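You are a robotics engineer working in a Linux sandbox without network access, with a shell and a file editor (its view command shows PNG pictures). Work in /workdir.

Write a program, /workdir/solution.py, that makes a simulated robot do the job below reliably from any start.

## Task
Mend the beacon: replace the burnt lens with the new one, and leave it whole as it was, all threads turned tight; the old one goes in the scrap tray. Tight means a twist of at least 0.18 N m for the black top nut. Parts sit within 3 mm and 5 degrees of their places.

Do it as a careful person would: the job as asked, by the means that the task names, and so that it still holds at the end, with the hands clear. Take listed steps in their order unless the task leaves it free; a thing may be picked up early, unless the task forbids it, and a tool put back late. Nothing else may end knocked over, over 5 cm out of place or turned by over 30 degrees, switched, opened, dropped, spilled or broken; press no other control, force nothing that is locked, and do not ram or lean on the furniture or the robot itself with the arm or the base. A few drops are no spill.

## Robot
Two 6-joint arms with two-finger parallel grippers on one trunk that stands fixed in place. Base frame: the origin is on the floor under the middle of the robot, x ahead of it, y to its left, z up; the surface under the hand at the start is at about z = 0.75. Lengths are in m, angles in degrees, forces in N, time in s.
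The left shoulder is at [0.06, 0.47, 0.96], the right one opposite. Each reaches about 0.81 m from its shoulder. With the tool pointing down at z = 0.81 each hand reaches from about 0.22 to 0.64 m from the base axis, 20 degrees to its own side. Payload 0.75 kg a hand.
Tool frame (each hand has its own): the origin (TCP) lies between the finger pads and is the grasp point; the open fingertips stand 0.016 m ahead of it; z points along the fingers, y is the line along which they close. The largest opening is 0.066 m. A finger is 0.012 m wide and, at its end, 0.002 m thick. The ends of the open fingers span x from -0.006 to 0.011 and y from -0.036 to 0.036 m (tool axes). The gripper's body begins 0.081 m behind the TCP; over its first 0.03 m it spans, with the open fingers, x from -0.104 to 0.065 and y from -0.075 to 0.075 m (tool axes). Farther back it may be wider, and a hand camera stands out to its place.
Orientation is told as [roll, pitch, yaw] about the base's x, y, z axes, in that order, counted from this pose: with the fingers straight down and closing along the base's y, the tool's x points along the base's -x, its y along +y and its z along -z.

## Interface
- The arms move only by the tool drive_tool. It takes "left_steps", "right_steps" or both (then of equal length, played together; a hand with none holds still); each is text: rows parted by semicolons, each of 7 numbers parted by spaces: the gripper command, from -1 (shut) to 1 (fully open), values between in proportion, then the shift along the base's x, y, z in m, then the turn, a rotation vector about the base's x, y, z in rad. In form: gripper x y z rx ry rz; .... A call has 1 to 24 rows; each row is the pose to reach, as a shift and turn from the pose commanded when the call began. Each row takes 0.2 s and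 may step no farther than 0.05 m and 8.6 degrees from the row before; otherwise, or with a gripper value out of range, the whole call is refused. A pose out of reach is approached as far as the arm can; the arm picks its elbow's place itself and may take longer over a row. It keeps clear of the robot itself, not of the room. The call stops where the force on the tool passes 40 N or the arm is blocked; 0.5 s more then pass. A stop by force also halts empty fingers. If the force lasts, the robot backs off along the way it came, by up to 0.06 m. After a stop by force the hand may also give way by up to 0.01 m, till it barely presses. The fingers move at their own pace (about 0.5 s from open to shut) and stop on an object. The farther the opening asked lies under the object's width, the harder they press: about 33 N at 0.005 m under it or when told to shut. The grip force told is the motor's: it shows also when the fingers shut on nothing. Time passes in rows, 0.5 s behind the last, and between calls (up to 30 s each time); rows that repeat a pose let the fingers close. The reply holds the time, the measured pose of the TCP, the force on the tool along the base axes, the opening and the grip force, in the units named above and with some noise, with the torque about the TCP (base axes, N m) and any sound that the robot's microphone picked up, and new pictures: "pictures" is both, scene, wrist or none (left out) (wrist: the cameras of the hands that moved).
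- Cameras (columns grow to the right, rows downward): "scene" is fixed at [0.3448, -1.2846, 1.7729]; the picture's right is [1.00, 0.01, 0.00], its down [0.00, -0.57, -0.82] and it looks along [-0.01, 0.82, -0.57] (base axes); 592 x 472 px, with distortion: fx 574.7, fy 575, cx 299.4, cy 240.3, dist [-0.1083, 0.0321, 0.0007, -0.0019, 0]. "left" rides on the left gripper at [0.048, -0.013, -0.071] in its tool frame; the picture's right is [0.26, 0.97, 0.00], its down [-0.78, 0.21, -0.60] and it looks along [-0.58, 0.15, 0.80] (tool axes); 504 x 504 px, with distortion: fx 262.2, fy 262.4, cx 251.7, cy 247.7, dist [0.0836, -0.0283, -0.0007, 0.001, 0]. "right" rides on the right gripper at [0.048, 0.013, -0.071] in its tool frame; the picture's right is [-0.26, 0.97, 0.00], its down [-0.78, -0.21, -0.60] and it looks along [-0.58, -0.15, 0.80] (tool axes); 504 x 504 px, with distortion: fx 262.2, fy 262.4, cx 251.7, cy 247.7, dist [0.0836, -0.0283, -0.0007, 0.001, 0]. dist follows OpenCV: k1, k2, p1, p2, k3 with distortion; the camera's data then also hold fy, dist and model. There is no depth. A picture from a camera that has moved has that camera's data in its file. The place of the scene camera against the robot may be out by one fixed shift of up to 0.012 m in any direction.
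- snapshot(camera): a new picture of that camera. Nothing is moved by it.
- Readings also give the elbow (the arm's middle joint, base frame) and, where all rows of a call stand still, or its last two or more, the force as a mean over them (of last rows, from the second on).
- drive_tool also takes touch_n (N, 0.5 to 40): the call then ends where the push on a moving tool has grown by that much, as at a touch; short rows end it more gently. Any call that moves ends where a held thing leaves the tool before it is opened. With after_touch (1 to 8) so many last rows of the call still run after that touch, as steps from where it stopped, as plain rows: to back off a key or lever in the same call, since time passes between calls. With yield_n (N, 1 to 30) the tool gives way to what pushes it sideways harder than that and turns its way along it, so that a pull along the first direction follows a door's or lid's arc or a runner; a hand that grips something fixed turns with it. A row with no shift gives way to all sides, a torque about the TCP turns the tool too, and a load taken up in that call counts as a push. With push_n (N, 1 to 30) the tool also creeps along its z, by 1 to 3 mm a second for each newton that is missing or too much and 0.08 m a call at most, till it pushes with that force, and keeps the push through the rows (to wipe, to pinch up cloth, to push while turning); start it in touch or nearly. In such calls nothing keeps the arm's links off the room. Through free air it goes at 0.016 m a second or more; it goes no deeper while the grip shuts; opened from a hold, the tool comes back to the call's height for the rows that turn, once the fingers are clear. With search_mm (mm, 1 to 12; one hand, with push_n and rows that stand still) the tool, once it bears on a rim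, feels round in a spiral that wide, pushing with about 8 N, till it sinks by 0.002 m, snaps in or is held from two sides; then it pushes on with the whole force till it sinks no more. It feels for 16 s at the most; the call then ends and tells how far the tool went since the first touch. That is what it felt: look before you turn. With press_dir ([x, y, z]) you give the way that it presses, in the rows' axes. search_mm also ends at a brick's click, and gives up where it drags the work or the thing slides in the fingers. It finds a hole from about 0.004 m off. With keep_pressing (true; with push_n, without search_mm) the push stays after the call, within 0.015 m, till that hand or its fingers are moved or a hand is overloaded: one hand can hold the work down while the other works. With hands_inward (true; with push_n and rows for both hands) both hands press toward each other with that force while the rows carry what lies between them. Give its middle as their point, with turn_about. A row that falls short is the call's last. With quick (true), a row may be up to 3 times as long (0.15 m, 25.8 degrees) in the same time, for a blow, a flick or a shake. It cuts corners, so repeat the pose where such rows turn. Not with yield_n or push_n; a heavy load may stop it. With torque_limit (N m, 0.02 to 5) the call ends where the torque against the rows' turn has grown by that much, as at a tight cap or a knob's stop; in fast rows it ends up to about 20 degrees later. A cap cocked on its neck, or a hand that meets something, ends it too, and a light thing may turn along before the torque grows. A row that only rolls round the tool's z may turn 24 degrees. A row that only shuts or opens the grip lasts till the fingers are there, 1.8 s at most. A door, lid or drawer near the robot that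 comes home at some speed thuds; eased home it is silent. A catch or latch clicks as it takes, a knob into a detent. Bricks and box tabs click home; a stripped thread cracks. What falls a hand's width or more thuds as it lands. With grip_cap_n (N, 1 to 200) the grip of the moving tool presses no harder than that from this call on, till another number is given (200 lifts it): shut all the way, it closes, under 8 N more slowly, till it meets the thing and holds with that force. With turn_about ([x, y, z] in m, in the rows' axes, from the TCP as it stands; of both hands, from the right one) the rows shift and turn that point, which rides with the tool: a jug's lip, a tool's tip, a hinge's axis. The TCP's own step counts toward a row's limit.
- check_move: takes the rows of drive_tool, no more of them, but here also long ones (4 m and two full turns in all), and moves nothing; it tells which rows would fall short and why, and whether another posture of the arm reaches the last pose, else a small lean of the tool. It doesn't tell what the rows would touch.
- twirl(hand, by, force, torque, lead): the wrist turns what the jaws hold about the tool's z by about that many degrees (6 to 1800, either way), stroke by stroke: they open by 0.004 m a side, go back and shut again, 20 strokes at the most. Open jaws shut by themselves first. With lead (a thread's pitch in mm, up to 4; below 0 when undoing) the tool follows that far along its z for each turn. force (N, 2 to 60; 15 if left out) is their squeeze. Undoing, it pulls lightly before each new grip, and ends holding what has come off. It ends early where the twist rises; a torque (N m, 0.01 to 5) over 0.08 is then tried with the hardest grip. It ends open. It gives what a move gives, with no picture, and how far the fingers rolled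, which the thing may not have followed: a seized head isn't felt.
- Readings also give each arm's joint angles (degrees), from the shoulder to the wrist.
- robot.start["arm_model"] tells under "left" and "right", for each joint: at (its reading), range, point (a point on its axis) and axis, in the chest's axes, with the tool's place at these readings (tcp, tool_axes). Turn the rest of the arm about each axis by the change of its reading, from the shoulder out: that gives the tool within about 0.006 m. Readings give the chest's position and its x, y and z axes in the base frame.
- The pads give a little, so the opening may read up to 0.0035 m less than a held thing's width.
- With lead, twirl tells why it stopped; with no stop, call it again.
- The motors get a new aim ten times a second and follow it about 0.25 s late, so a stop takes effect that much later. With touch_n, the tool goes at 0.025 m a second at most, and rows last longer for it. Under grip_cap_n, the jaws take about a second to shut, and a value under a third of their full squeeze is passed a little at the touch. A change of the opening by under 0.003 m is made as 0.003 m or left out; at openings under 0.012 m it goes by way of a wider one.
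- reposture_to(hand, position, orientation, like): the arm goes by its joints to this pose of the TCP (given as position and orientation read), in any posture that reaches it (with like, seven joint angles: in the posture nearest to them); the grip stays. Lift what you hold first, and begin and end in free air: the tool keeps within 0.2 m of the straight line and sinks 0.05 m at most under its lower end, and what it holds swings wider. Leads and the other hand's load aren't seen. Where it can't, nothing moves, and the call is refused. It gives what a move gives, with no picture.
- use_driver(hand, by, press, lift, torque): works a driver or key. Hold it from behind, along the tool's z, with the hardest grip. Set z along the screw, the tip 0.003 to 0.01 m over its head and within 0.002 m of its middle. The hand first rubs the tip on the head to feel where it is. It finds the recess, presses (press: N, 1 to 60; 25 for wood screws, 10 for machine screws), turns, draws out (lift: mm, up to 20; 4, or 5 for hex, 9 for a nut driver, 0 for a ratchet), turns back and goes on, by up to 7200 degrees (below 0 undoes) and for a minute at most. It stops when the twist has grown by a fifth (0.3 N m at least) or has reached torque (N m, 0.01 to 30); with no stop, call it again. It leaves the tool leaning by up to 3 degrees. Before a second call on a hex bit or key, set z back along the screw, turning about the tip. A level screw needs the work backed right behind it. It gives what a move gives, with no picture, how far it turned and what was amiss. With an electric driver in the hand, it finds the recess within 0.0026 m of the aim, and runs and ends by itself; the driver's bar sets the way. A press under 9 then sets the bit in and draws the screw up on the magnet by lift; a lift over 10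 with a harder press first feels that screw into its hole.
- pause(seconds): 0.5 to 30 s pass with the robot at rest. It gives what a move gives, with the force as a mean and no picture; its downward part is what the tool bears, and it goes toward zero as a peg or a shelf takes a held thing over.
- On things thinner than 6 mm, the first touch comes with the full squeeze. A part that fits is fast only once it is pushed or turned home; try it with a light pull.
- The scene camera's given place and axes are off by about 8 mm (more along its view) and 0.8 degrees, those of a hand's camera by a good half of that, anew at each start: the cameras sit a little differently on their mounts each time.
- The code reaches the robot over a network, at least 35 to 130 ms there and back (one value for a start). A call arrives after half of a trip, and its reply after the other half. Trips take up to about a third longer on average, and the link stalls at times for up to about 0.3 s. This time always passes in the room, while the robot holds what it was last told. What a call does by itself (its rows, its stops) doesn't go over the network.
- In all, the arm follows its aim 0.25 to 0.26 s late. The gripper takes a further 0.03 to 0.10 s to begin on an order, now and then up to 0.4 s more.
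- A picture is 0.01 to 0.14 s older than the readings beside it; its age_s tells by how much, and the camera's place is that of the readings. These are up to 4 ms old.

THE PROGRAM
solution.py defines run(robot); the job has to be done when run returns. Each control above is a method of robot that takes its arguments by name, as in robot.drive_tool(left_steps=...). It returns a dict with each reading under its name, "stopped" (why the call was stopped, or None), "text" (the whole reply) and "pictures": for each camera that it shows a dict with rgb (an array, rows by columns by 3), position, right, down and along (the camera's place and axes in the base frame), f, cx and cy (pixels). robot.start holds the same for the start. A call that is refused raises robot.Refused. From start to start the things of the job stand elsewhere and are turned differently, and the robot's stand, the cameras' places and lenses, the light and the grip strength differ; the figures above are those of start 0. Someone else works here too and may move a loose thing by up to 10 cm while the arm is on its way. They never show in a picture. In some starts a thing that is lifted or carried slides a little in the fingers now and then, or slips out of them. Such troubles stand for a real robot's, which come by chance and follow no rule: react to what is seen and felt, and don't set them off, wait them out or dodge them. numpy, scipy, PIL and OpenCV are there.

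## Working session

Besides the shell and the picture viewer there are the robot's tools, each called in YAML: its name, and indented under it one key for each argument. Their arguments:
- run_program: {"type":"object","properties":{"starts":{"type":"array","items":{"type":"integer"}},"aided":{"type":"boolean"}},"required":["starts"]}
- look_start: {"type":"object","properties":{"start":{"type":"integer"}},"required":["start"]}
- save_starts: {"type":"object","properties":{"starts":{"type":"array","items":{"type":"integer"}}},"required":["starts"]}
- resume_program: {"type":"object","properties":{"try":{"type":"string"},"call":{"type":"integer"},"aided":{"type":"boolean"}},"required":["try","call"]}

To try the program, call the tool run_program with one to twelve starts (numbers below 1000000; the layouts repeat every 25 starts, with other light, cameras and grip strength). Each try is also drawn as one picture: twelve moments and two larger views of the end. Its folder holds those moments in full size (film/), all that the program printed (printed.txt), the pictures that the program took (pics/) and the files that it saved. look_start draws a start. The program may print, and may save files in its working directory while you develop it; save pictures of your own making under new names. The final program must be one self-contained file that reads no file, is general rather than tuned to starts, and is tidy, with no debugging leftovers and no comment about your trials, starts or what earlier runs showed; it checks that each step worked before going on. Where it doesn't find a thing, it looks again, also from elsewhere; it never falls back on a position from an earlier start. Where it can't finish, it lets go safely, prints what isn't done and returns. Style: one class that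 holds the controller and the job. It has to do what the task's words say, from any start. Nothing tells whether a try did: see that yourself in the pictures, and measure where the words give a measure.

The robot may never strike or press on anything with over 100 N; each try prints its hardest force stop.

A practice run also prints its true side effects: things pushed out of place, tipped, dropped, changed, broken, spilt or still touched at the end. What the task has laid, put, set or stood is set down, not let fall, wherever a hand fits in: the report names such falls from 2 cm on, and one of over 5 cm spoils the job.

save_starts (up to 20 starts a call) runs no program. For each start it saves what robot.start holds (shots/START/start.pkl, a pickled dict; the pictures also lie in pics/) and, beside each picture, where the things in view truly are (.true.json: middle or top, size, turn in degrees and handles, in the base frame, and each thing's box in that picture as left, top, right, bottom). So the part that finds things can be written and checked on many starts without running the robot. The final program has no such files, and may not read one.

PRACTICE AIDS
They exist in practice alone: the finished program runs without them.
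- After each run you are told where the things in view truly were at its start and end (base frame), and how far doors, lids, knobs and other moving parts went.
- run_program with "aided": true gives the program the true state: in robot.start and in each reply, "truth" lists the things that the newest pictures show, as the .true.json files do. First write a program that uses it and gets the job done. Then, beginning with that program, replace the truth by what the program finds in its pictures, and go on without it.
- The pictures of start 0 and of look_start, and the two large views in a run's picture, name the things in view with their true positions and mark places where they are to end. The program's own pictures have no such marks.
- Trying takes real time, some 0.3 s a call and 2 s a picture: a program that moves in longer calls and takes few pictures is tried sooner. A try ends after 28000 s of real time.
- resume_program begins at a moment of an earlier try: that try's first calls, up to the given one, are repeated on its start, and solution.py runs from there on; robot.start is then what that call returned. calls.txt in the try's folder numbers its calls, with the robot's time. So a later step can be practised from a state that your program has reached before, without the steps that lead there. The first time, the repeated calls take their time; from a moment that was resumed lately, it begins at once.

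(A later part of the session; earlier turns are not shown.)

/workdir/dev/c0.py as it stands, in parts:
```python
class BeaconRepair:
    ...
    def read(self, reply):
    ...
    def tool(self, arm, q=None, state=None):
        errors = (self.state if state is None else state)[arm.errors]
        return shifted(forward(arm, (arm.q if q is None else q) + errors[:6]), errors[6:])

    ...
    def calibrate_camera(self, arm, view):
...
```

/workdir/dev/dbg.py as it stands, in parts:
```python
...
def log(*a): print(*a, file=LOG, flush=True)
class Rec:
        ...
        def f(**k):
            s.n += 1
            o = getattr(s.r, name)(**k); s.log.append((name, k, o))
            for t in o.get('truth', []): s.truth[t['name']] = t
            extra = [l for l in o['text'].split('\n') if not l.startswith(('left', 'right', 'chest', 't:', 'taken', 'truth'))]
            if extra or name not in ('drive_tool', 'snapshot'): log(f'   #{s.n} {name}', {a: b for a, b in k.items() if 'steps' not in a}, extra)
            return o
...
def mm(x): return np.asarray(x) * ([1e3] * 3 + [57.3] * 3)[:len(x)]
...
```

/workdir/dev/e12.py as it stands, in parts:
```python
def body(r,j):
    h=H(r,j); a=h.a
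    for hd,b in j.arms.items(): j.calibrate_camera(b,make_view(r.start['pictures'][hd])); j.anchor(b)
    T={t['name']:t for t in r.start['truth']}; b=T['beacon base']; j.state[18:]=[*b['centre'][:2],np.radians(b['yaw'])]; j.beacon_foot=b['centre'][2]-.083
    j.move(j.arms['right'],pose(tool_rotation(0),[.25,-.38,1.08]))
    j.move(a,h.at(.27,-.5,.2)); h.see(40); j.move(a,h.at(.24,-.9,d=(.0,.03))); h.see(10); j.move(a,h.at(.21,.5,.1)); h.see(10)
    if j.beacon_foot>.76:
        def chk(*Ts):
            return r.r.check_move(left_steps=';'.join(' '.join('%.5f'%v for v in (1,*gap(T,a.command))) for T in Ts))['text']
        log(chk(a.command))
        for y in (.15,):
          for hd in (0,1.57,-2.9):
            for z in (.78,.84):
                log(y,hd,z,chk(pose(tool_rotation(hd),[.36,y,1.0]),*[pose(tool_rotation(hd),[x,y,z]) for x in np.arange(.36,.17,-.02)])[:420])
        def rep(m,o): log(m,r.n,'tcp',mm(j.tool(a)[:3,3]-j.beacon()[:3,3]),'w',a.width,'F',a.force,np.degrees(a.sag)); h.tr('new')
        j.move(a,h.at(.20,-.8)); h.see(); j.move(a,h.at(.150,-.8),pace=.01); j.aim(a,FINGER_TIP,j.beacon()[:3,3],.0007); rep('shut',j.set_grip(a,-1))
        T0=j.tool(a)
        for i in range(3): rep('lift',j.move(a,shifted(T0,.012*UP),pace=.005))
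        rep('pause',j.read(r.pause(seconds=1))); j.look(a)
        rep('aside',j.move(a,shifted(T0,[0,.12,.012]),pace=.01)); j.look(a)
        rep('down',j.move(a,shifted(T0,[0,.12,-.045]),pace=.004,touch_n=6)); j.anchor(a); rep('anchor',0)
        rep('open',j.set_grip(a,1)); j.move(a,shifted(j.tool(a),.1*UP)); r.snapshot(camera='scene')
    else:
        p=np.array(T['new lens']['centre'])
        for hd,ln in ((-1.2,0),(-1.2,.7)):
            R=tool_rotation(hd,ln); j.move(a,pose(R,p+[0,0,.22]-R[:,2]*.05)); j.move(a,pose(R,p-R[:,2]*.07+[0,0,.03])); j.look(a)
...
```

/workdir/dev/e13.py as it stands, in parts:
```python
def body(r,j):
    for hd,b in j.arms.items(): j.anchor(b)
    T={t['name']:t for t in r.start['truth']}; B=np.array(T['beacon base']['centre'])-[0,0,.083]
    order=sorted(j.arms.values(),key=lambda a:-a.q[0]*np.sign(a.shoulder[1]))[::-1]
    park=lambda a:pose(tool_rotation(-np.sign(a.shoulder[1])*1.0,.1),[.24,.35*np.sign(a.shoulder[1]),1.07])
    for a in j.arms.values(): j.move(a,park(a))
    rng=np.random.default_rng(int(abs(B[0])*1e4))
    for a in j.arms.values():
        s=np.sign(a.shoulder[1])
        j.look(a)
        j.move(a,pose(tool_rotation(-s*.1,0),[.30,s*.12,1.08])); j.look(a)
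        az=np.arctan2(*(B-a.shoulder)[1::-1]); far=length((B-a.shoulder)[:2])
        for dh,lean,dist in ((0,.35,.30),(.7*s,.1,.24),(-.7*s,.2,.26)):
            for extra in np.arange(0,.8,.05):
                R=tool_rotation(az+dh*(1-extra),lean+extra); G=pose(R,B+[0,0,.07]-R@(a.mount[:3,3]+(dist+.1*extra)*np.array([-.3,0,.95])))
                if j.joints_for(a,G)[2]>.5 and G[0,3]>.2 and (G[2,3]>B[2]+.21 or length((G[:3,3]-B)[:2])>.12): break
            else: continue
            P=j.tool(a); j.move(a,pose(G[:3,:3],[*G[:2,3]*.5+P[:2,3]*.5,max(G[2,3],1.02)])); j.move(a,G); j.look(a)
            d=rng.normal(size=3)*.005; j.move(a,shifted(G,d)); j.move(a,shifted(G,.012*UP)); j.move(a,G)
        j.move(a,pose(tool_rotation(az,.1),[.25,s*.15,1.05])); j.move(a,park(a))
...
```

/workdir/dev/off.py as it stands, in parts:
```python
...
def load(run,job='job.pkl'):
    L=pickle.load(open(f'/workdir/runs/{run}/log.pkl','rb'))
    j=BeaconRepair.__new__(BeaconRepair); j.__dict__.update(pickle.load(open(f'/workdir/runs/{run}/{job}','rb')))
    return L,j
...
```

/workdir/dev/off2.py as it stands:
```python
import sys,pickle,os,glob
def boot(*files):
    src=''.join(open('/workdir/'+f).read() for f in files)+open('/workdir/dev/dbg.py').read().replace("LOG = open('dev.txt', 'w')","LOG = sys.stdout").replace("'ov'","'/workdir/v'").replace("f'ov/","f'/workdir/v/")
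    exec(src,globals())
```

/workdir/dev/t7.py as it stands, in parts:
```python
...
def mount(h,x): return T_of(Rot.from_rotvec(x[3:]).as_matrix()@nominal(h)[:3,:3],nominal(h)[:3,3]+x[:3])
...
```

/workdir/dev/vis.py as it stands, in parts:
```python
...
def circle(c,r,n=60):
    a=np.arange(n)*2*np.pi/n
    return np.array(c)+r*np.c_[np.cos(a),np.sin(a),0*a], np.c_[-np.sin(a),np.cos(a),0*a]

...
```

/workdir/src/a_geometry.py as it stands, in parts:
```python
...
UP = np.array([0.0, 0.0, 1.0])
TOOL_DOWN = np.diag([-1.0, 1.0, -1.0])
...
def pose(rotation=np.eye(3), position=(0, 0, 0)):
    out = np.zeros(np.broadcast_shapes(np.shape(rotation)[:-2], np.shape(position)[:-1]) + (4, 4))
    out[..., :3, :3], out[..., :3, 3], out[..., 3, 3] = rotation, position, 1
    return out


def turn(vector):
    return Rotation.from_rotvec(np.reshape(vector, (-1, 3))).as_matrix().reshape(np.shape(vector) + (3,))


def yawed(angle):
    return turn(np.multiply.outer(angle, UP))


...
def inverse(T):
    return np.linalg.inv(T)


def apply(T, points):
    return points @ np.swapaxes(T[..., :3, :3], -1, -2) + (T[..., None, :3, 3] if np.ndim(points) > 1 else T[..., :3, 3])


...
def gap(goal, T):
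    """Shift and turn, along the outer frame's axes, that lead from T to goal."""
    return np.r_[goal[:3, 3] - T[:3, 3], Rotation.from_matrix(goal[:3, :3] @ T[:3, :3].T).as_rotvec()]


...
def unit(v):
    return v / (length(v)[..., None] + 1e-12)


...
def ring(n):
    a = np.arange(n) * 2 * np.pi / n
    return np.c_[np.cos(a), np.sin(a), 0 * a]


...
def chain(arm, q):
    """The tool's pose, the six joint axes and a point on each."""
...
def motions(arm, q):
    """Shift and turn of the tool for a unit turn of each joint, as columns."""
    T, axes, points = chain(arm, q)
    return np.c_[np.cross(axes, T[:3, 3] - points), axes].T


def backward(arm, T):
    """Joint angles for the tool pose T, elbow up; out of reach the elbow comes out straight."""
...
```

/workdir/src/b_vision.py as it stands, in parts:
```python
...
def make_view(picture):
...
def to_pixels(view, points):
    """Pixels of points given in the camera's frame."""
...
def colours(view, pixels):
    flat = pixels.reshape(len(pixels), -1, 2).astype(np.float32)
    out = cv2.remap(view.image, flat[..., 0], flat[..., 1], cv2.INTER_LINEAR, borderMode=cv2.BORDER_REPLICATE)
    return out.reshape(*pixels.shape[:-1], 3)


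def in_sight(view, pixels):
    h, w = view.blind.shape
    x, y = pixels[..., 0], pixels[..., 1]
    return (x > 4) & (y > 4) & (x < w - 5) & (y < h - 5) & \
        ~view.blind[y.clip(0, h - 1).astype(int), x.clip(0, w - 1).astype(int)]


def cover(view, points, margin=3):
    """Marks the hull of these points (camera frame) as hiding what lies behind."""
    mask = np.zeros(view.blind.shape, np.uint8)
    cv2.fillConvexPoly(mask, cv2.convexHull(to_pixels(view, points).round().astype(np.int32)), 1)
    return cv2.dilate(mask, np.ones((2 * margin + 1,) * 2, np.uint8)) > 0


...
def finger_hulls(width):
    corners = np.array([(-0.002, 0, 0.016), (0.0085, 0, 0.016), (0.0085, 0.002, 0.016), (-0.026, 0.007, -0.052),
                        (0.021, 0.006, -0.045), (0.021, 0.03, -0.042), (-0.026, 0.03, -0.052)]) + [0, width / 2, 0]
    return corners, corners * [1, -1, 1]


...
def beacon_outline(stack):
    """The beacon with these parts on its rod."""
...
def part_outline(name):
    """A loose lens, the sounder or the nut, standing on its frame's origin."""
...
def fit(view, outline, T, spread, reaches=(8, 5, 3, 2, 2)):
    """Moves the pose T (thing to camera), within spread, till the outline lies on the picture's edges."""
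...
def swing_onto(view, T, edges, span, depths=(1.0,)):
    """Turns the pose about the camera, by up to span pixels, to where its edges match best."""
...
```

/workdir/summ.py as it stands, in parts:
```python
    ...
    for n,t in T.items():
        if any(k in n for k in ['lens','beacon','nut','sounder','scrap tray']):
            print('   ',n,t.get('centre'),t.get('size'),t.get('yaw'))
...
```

```bash
cd /workdir && cat > /tmp/t.py <<'E'
exec(open('/workdir/dev/off2.py').read()); boot('src/a_geometry.py','src/b_vision.py','dev/c0.py')
R=[]
for run in sorted(glob.glob('/workdir/runs/021*'))[:12]:
    J=pickle.load(open(run+'/job.pkl','rb')); L=[l for l in pickle.load(open(run+'/log.pkl','rb')) if l[0]=='drive_tool']
    assert len(L)==len(J['data'])
    for d,(n,k,o) in zip(J['data'],L):
        a=J['arms'][d['hand']]; q=d['q']; T,ax,P=chain(a,q)
        tau=motions(a,q).T@np.r_[o[a.hand+'_contact_force'],o[a.hand+'_torque']]
        lv=lambda p:(np.cross(p-P,[0,0,-1])*ax).sum(1)
        R.append(np.array([np.degrees(d['lag']),tau,lv(P[2]),lv(P[4]),lv(T[:3,3]),np.degrees(q-d['before']),q]))
R=np.array(R)
for i in range(6):
    lag,tau,le,lw,lt,mv,_=R[:,:,i].T
    ok=R[:,6,2]>1.0
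    A={1:np.c_[tau,le,lw-le,lt-lw],2:np.c_[tau,lw,lt-lw],3:np.c_[tau,lt],4:np.c_[tau,lt]}.get(i,np.c_[tau])
    A=np.c_[A,np.ones(len(A))]
    x=np.linalg.lstsq(A[ok],lag[ok],rcond=None)[0]; big=abs(mv)>1
    y=np.linalg.lstsq(np.c_[np.sign(mv),np.sign(mv)*abs(lw)][big],tau[big],rcond=None)[0]
    print(i,x,'sd %.2f'%(lag-A@x)[ok].std(),'k %.0f'%(-57.3/x[0]),'friction',y,np.std(tau[big]*np.sign(mv[big])))
E
python /tmp/t.py
```

```text
0 [-0.71  0.01] sd 0.31 k 81 friction [-0.08  0.00] 0.22098923614055535
1 [ -0.28  -0.36 -33.72  -5.94   9.52] sd 0.51 k 203 friction [-0.15  0.72] 0.39358891001331103
2 [-0.61 -4.43 -0.23  0.74] sd 0.25 k 93 friction [  8.13 -30.20] 0.4571566018637122
3 [ 0.33 -5.73  0.00] sd 0.16 k -176 friction [ 0.05  0.00] 0.10898939562283448
4 [ 0.12 -3.52  0.10] sd 0.20 k -498 friction [ 0.34  0.00] 0.5896432014037503
5 [-7.67  0.01] sd 0.29 k 7 friction [-0.03 -0.00] 0.02185609788874763
```

```bash
cd /workdir && cat > /tmp/t.py <<'E'
exec(open('/workdir/dev/off2.py').read()); boot('src/a_geometry.py','src/b_vision.py','dev/c0.py')
L=pickle.load(open('/workdir/runs/019_start1/log.pkl','rb'))
j=BeaconRepair(SimpleNamespace(start=L[0][2])); a=j.arms['left']; cmd=None; q0=a.q
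for i,(n,k,o) in enumerate(L):
    if n=='reposture_to' and k['hand']=='left': cmd=pose(Rotation.from_euler('xyz',k['orientation'],degrees=True).as_matrix()@TOOL_DOWN,k['position'])
    if n=='drive_tool' and 'left_steps' in k:
        r=np.array(k['left_steps'].split(';')[-1].split(),float); cmd=pose(turn(r[4:])@cmd[:3,:3],cmd[:3,3]+r[1:4])
    if 'left_position' in o and cmd is not None:
        j.read(o); T,ax,P=chain(a,a.q); lv=lambda p:(np.cross(p-P,[0,0,-1])*ax).sum(1); lw,lev=lv(P[4]),lv(T[:3,3])
        model=np.array([0,-2.2*lw[1]-1.5*(lev[1]-lw[1]),-2.2*lw[2]-1.5*(lev[2]-lw[2]),-3.5*lev[3],-2.8*lev[4],0])
        print(i,n[:5],'lag-g',np.degrees(backward(a,cmd)-a.q)-model,'mv',np.degrees(a.q-q0),'lever',lev[1:3],a.force[2]); q0=a.q
E
python /tmp/t.py | tail -14
```

```text
13 drive lag-g [-0.28  0.80  0.28  0.10 -0.30  0.17] mv [-0.26  0.15  8.18  0.05 -9.10  0.36] lever [ 0.53  0.30] 0.7
14 drive lag-g [-0.25  0.70 -0.08  0.14  0.19  0.21] mv [-0.02  0.11  0.35  0.24 -1.13 -0.04] lever [ 0.53  0.30] 0.9
15 drive lag-g [-0.25  0.68 -0.07  0.27 -0.01  0.21] mv [-0.01  0.01 -0.00 -0.00 -0.02 -0.01] lever [ 0.53  0.30] -0.3
16 drive lag-g [-0.27  0.64 -0.07  0.10 -0.00  0.14] mv [ 0.02  0.05 -0.01  0.32 -0.07  0.07] lever [ 0.53  0.30] -0.2
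17 drive lag-g [-0.15  0.40  0.30  0.05 -0.36  0.06] mv [-0.12  0.24 -0.37  0.05  0.36  0.08] lever [ 0.53  0.30] 2.0
18 drive lag-g [-0.14 -0.95 -1.20 -0.06 -0.03  0.13] mv [-0.01  0.13 -1.29  0.11  2.18  0.07] lever [ 0.53  0.30] -15.2
19 drive lag-g [-0.14 -1.38 -0.85 -0.05 -0.46 -0.24] mv [-0.00  0.02 -0.86 -0.15  0.01  0.01] lever [ 0.53  0.30] -14.9
20 drive lag-g [-0.14 -1.79 -0.65  0.02  0.25 -0.29] mv [-0.00 -0.02  0.99  0.18 -0.82 -0.02] lever [ 0.53  0.30] -13.1
21 pause lag-g [-0.14 -1.82 -0.64  0.03  0.17 -0.29] mv [ 0.00  0.02 -0.02 -0.02  0.07  0.01] lever [ 0.53  0.30] -13.7
23 drive lag-g [ 0.19 -2.88 -0.16  0.10 -0.11 -0.06] mv [  9.21 -19.15  31.15  -0.49 -11.79   9.07] lever [ 0.44  0.29] -13.7
25 drive lag-g [-0.68  1.58  4.55  0.52 -8.45 -0.49] mv [ 0.02  0.05  1.18  0.00 -1.33 -0.16] lever [ 0.44  0.29] -3.0
26 repos lag-g [-0.10 -2.03 -0.73  0.13  0.11 -0.18] mv [ 0.00 -0.01 -0.02  0.00  0.03 -0.00] lever [ 0.44  0.29] -12.5
27 drive lag-g [-0.24 -0.58 -0.40 -0.05  0.06 -0.25] mv [ 0.14 -1.45 -0.31  0.18  0.07  0.07] lever [ 0.44  0.30] -1.1
28 drive lag-g [-0.21  0.57 -0.97 -0.04  0.59  0.12] mv [ -0.03  -4.07 -15.63  -0.03  17.89  -0.01] lever [ 0.44  0.31] -2.0
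```

```bash
cd /workdir && cat > /tmp/t.py <<'E'
exec(open('/workdir/dev/off2.py').read()); boot('src/a_geometry.py','src/b_vision.py','dev/c0.py')
for run in sorted(glob.glob('/workdir/runs/021*'))[:12]:
    L=pickle.load(open(run+'/log.pkl','rb')); j=BeaconRepair(SimpleNamespace(start=L[0][2]))
    for hand,a in j.arms.items():
        m0=a.mount.copy(); W=[];M=[]
        for n,k,o in L:
            if 'left_position' in o: j.read(o)
            if hand in o.get('pictures',{}):
                v=make_view(o['pictures'][hand]); a.mount=m0; f=j.calibrate_camera(a,v)
                M.append([f.score,*mm(gap(inverse(f.T),m0))])
                r,g,b=np.moveaxis(v.image,-1,0); k=(r>1.3*b)&(g>1.1*b)&(r>1.08*g)&(r<1.7*g)&(g>50)
                W.append('%d,%d,%d'%tuple(np.median(v.image[k],0)))
        M=np.array(M); print(run[-3:],hand[0],W); print('        ',M[:,0],'dev',(M[:,1:]-np.median(M[:,1:],0))[:,:3].T.round(1).tolist())
E
python /tmp/t.py
```

```text
100 l ['210,167,118', '226,183,133', '230,184,131', '233,188,135', '213,170,121', '222,179,129']
         [ 0.93  0.90  0.95  0.99  0.97  0.90] dev [[0.1, -0.0, 0.0, -0.0, 0.0, -0.0], [0.1, -0.1, 0.1, -0.0, 0.0, -0.1], [-0.0, 0.0, -0.0, 0.0, -0.0, 0.2]]
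100 r ['221,169,118', '220,168,117', '214,163,114', '238,182,127', '216,165,115', '211,160,110']
         [ 0.87  0.96  0.96  0.91  0.90  0.90] dev [[-0.0, -0.0, 0.0, 0.0, -0.0, 0.0], [0.0, 0.0, 0.0, -0.0, -0.0, -0.0], [-0.0, -0.0, 0.0, 0.0, 0.0, -0.0]]
102 l ['182,146,104', '175,141,101', '188,151,106', '160,129,91', '174,139,97', '172,139,99']
         [ 0.99  0.89  0.86  0.99  0.97  0.85] dev [[0.0, -0.0, 0.0, -0.0, 0.0, -0.0], [0.1, -0.1, 0.0, -0.0, 0.1, -0.1], [-0.1, 0.1, -0.1, 0.0, 0.0, -0.0]]
102 r ['174,138,95', '199,157,108', '179,141,97', '165,130,89', '166,131,90', '173,137,93']
         [ 0.95  0.88  0.96  0.97  0.90  0.82] dev [[-0.0, 0.0, 0.0, 0.0, -0.0, -0.1], [-0.0, 0.1, 0.0, -0.0, 0.0, -0.1], [0.0, 0.1, 0.0, -0.0, -0.0, -0.1]]
105 l ['217,174,125', '224,184,136', '222,179,128', '180,143,101', '214,173,124', '222,180,132']
         [ 0.97  0.89  0.96  0.94  0.97  0.93] dev [[-0.0, -0.0, 0.0, 0.0, -0.0, 0.0], [0.0, -0.0, 0.1, -0.0, 0.0, -0.0], [0.0, -0.0, -0.0, 0.1, -0.0, 0.0]]
105 r ['227,174,121', '232,179,125', '224,172,121', '231,177,123', '232,177,123', '212,162,112']
         [ 0.92  0.95  0.90  0.92  0.91  0.84] dev [[-0.0, 0.0, -0.0, 0.0, 0.0, -0.0], [0.0, -0.0, -0.0, 0.0, 0.0, -0.0], [-0.0, -0.0, -0.0, 0.1, 0.0, 0.0]]
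108 l ['186,148,107', '190,156,114', '194,156,115', '183,147,108', '198,159,115', '177,144,106']
         [ 0.93  0.97  0.94  0.96  0.94  0.82] dev [[0.1, -0.1, 0.0, -0.1, 0.0, -0.0], [0.0, -0.1, -0.0, 0.0, 0.0, -0.0], [0.1, -0.0, -0.1, -0.0, 0.1, 0.0]]
108 r ['190,151,106', '200,160,114', '190,152,108', '170,135,94', '176,140,98', '192,153,108']
         [ 0.93  0.99  0.94  1.00  0.84  0.82] dev [[0.0, 0.0, -0.0, 0.0, -0.0, -0.1], [-0.1, 0.0, -0.0, -0.1, 0.0, 0.1], [-0.0, 0.0, -0.1, 0.0, -0.0, 0.0]]
110 l ['228,176,121', '209,161,111', '219,167,113', '210,162,111', '240,184,124', '206,158,109']
         [ 0.94  0.90  0.96  0.96  0.94  0.94] dev [[-0.0, -0.1, 0.1, -0.0, 0.1, 0.0], [0.1, -0.1, -0.0, 0.0, 0.1, -0.2], [-0.1, 0.0, -0.0, -0.0, 0.0, 0.1]]
110 r ['193,153,106', '213,168,115', '207,165,115', '195,154,104', '179,141,94', '184,145,97']
         [ 1.00  0.95  0.95  0.91  1.00  0.75] dev [[-0.0, 0.0, -0.1, 0.2, -0.0, 0.0], [0.3, -0.1, 0.1, -0.1, 0.2, -0.2], [0.1, 0.0, -0.0, -0.2, 0.0, -0.1]]
112 l ['204,166,121', '190,153,111', '188,152,109', '197,160,115', '211,171,123', '193,156,115']
         [ 0.96  0.96  0.96  0.95  0.97  0.91] dev [[0.0, -0.0, -0.0, 0.0, 0.0, -0.0], [-0.0, -0.0, 0.0, 0.0, 0.0, -0.0], [0.0, 0.0, -0.0, 0.0, -0.0, -0.0]]
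112 r ['162,134,98', '195,160,116', '168,140,103', '175,144,104', '180,148,105', '161,132,95']
         [ 0.94  0.94  0.93  0.86  0.95  0.44] dev [[-0.0, 0.0, -0.0, 0.0, -0.1, 11.8], [0.0, 0.0, -0.1, -0.0, 0.1, -5.0], [0.1, 0.0, 0.0, -0.1, -0.0, -26.2]]
114 l ['233,188,142', '198,161,121', '212,172,129', '201,163,122', '208,168,124', '209,171,132']
         [ 0.99  0.96  0.90  0.99  0.95  0.89] dev [[0.0, -0.0, 0.0, -0.0, -0.0, 0.0], [0.0, 0.0, 0.0, -0.0, -0.0, -0.1], [-0.0, 0.0, 0.0, -0.0, -0.0, 0.0]]
114 r ['213,173,130', '231,189,143', '210,171,129', '207,167,124', '192,155,115', '172,139,102']
         [ 0.93  0.96  0.93  0.94  0.99  0.51] dev [[-0.0, -0.0, -0.0, 0.0, 0.0, 7.7], [-0.0, 0.0, 0.0, -0.1, -0.0, 7.6], [0.0, 0.0, 0.1, -0.0, -0.0, -12.9]]
115 l ['220,196,151', '206,180,141', '215,188,143', '179,155,117', '224,197,152', '222,196,152']
         [ 0.89  0.94  0.86  0.90  0.96  0.94] dev [[0.1, -0.0, 0.1, -0.1, 0.0, -0.0], [0.0, -0.2, -0.0, -0.1, 0.0, 0.1], [-0.0, 0.0, -0.0, 0.0, 0.0, -0.1]]
115 r ['193,165,126', '206,181,138', '206,180,138', '204,174,132', '207,178,133', '206,174,129']
         [ 0.94  0.95  0.97  0.85  0.79  0.65] dev [[-0.0, 0.0, -0.0, 0.0, -6.6, 0.1], [0.0, -0.0, 0.0, -0.1, 0.1, -0.1], [0.0, -0.0, 0.0, -0.1, 19.4, -0.0]]
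118 l ['209,167,118', '212,169,120', '189,150,105', '197,157,110', '199,159,111', '194,155,111']
         [ 0.86  0.96  0.93  0.93  0.89  0.89] dev [[0.0, -0.1, 0.1, -0.0, 0.0, -0.0], [0.1, -0.0, 0.0, -0.0, 0.0, -0.1], [-0.2, 0.0, -0.1, 0.1, 0.0, -0.0]]
118 r ['191,154,111', '206,163,115', '216,174,126', '196,158,111', '181,146,103', '191,153,109']
         [ 0.88  0.90  0.99  1.00  0.97  0.85] dev [[0.0, -0.0, 0.0, -0.0, -0.0, 0.0], [-0.0, -0.1, -0.0, 0.0, 0.1, 0.0], [0.0, -0.1, 0.0, -0.1, -0.0, 0.0]]
119 l ['238,176,124', '233,176,127', '252,187,131', '202,148,102', '245,181,127', '237,177,127']
         [ 0.93  0.99  0.86  0.93  0.93  0.99] dev [[0.0, -0.1, 0.0, -0.0, 0.0, -0.1], [0.1, -0.0, 0.0, -0.0, 0.0, -0.1], [-0.0, -0.0, -0.1, 0.0, 0.1, 0.2]]
119 r ['227,188,140', '219,185,137', '226,186,138', '218,177,129', '207,168,122', '221,180,130']
         [ 0.99  0.90  0.96  0.97  0.95  0.90] dev [[-0.0, -0.0, 0.0, 0.0, -0.0, 0.1], [0.0, -0.0, 0.0, -0.1, 0.1, -0.2], [0.0, -0.0, 0.0, -0.1, -0.1, 0.0]]
122 l ['190,150,105', '169,135,95', '181,143,100', '181,143,100', '174,136,93', '186,148,104']
         [ 0.95  0.88  0.90  0.99  0.91  0.75] dev [[0.1, -0.1, 0.2, -0.1, 0.1, -1.6], [0.0, -0.1, 0.1, -0.2, -0.0, 4.3], [-0.1, -0.2, 0.0, -0.0, 0.0, 6.4]]
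122 r ['185,143,102', '197,153,109', '189,147,105', '171,133,94', '162,125,89', '173,134,94']
         [ 0.89  0.87  0.95  0.92  0.99  0.81] dev [[-0.0, 0.0, -0.0, 0.0, -0.0, 0.1], [-0.0, -0.0, 0.0, 0.0, 0.1, -0.1], [0.0, 0.0, -0.0, -0.0, 0.1, -0.1]]
123 l ['238,183,132', '217,169,124', '228,174,124', '228,176,125', '206,158,113', '206,160,118']
         [ 0.93  0.94  0.97  0.88  0.96  1.00] dev [[-0.0, -0.0, 0.0, 0.0, 0.0, -0.0], [-0.0, -0.1, 0.0, 0.1, 0.0, -0.0], [-0.1, -0.0, 0.1, 0.0, -0.0, 0.0]]
123 r ['191,155,111', '184,148,106', '174,140,100', '164,133,94', '197,160,115', '185,149,105']
         [ 0.94  0.79  0.97  0.94  0.95  0.86] dev [[-0.1, -1.9, 0.0, 0.0, -0.0, 0.0], [0.1, -4.3, 0.0, 0.1, -0.0, -0.0], [0.0, 6.3, 0.1, -0.0, -0.1, -0.0]]
```

```bash
cd /workdir && cat > /tmp/t.py <<'E'
exec(open('/workdir/dev/off2.py').read()); boot('src/a_geometry.py','src/b_vision.py','dev/c0.py')
import collections
S=collections.defaultdict(list)
def cyl(r,lo,hi): 
    o=np.repeat(ring(24),3,0); return r*o+np.tile(np.linspace(lo,hi,3),24)[:,None]*UP,o
def disc(r0,r1,z): 
    o=np.vstack([ring(12)*r for r in (r0,r1)]); return o+z*UP,0*o+UP
for run in sorted(glob.glob('/workdir/runs/021*'))[:12]:
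    L=pickle.load(open(run+'/log.pkl','rb')); j=BeaconRepair(SimpleNamespace(start=L[0][2])); TR={}
    for n,k,o in L: TR.update({t['name']:t for t in o.get('truth',[])})
    b=TR['beacon base']; B=pose(yawed(np.radians(b['yaw'])),np.array(b['centre'])-.083*UP)
    N=pose(position=np.array(TR['new lens']['centre'])-.016*UP); Y=pose(yawed(np.radians(TR['scrap tray']['yaw'])),np.array(TR['scrap tray']['centre'])-.014*UP)
    for hand,a in j.arms.items():
        j.calibrate_camera(a,make_view(L[0][2]['pictures'][hand]))
        for n,k,o in L[1:]:
            if 'left_position' in o: j.read(o)
            if hand in o.get('pictures',{}):
                v=make_view(o['pictures'][hand]); v.T=j.tool(a)@a.mount
                for hull in finger_hulls(a.width): v.blind |= cover(v, apply(inverse(a.mount), hull))
                r,g,bb=np.moveaxis(v.image,-1,0); kk=(r>1.3*bb)&(g>1.1*bb)&(r>1.08*g)&(r<1.7*g)&(g>50); wood=np.median(v.image[kk],0)
                out=beacon_outline(j.stack); T=inverse(v.T)@B
                if not in_sight(v,to_pixels(v,apply(T,np.array([[0,0,0.],[0,0,.17]])))).all(): continue
                T=swing_onto(v,T,out(inverse(T)[:3,3]),40,(.94,1,1.06))[0]; f=fit(v,out,T,[.02]*3+[.1]*3,(10,8,5,3,2,2))
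                if f.score<.75: continue
                C=f.T@inverse(B)
                def samp(name,T,pn):
                    p,nn=pn; eye=inverse(T)[:3,3]; k=(unit(eye-p)*nn).sum(1)>.25; px=to_pixels(v,apply(T,p)); k&=in_sight(v,px)
                    if k.any(): S[name]+=list(np.log((colours(v,px[k])+6)/(wood+6)))
                for name,pn in dict(green=cyl(.025,.043,.061),burnt=cyl(.025,.075,.093),red=cyl(.025,.107,.125),white=disc(.019,.022,.156),nut=disc(.003,.008,.178),plate=disc(.04,.05,.012),socket=cyl(.025,.02,.03)).items(): samp(name,f.T,pn)
                if TR['new lens']['tilt']in(0,180) and B[2,3]<.76:
                    T=C@N
                    if in_sight(v,to_pixels(v,T[:3,3])):
                        p=fit(v,part_outline('new'),T,[.005]*3+[.02]*2+[1e-4])
                        if p.score>.8: samp('orange',p.T,cyl(.025,.008,.024)); samp('face',p.T,disc(.01,.02,.032))
                samp('tray',C@Y,disc(.035,.042,.004))
                S['wood']+=list(np.log((v.image[kk][::300]+6)/(wood+6)))
pickle.dump(dict(S),open('/tmp/S.pkl','wb'))
for k,x in S.items():
    x=np.array(x); F=np.c_[x[:,0]-x[:,1],x[:,1]-x[:,2],x.mean(1)]
    print('%-7s'%k,len(x),*[np.percentile(F[:,i],[3,15,50,85,97]) for i in range(3)])
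E
python /tmp/t.py; python - <<'E'
import pickle,numpy as np,cv2
S=pickle.load(open('/tmp/S.pkl','rb'))
im=np.full((600,1200,3),255,np.uint8)
col=dict(green=(0,160,0),burnt=(20,70,120),red=(0,0,255),white=(200,200,200),nut=(0,0,0),plate=(160,120,100),socket=(90,0,90),orange=(0,140,255),face=(255,0,0),tray=(180,0,255),wood=(0,220,220))
for k,x in S.items():
    x=np.array(x); x=x[np.random.permutation(len(x))[:700]]; a,b,l=x[:,0]-x[:,1],x[:,1]-x[:,2],x.mean(1)
    for i in range(len(x)):
        cv2.circle(im,(int(300+a[i]*170),int(350-b[i]*220)),1,col[k],-1); cv2.circle(im,(int(900+(a[i]+b[i])*170),int(120-l[i]*170)),1,col[k],-1)
cv2.imwrite('/workdir/v/m.png',im)
E
```

```text
green   1821 [-1.31 -1.13 -0.87 -0.59 -0.36] [ 0.04  0.13  0.25  0.38  0.45] [-0.99 -0.88 -0.73 -0.51 -0.38]
burnt   1957 [-0.01  0.05  0.16  0.26  0.32] [-0.20 -0.15 -0.05  0.12  0.25] [-1.50 -1.36 -1.12 -0.89 -0.75]
red     2097 [ 0.35  0.51  0.79  1.02  1.22] [-0.24 -0.12 -0.02  0.03  0.06] [-1.04 -0.88 -0.71 -0.49 -0.37]
white   2336 [-0.23 -0.22 -0.21 -0.19 -0.13] [-0.37 -0.33 -0.30 -0.28 -0.26] [-1.26 -0.98  0.08  0.24  0.34]
nut     2334 [-0.26 -0.24 -0.22 -0.20 -0.17] [-0.40 -0.38 -0.35 -0.32 -0.30] [-1.20 -1.14 -0.97 -0.79 -0.57]
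plate   2323 [-0.29 -0.26 -0.24 -0.04  0.69] [-0.39 -0.38 -0.35 -0.15  0.15] [-1.25 -0.68 -0.39 -0.18  0.18]
socket  1677 [-0.30 -0.24 -0.21 -0.17 -0.14] [-0.38 -0.36 -0.33 -0.29 -0.22] [-1.65 -1.55 -1.38 -1.20 -1.03]
orange  602 [ 0.18  0.25  0.32  0.37  0.39] [ 0.20  0.34  0.59  0.79  0.91] [-1.03 -0.83 -0.64 -0.46 -0.29]
face    702 [-0.25 -0.23 -0.22 -0.19 -0.14] [-0.38 -0.37 -0.35 -0.32 -0.26] [-1.27 -1.21 -1.08 -0.93 -0.82]
tray    1284 [-0.20  0.61  0.77  0.85  0.90] [-0.30 -0.27 -0.25 -0.22 -0.17] [-0.92 -0.77 -0.63 -0.46 -0.11]
wood    26119 [-0.07 -0.02 -0.00  0.02  0.04] [-0.15 -0.04 -0.00  0.02  0.05] [-0.81 -0.26 -0.00  0.09  0.16]
```

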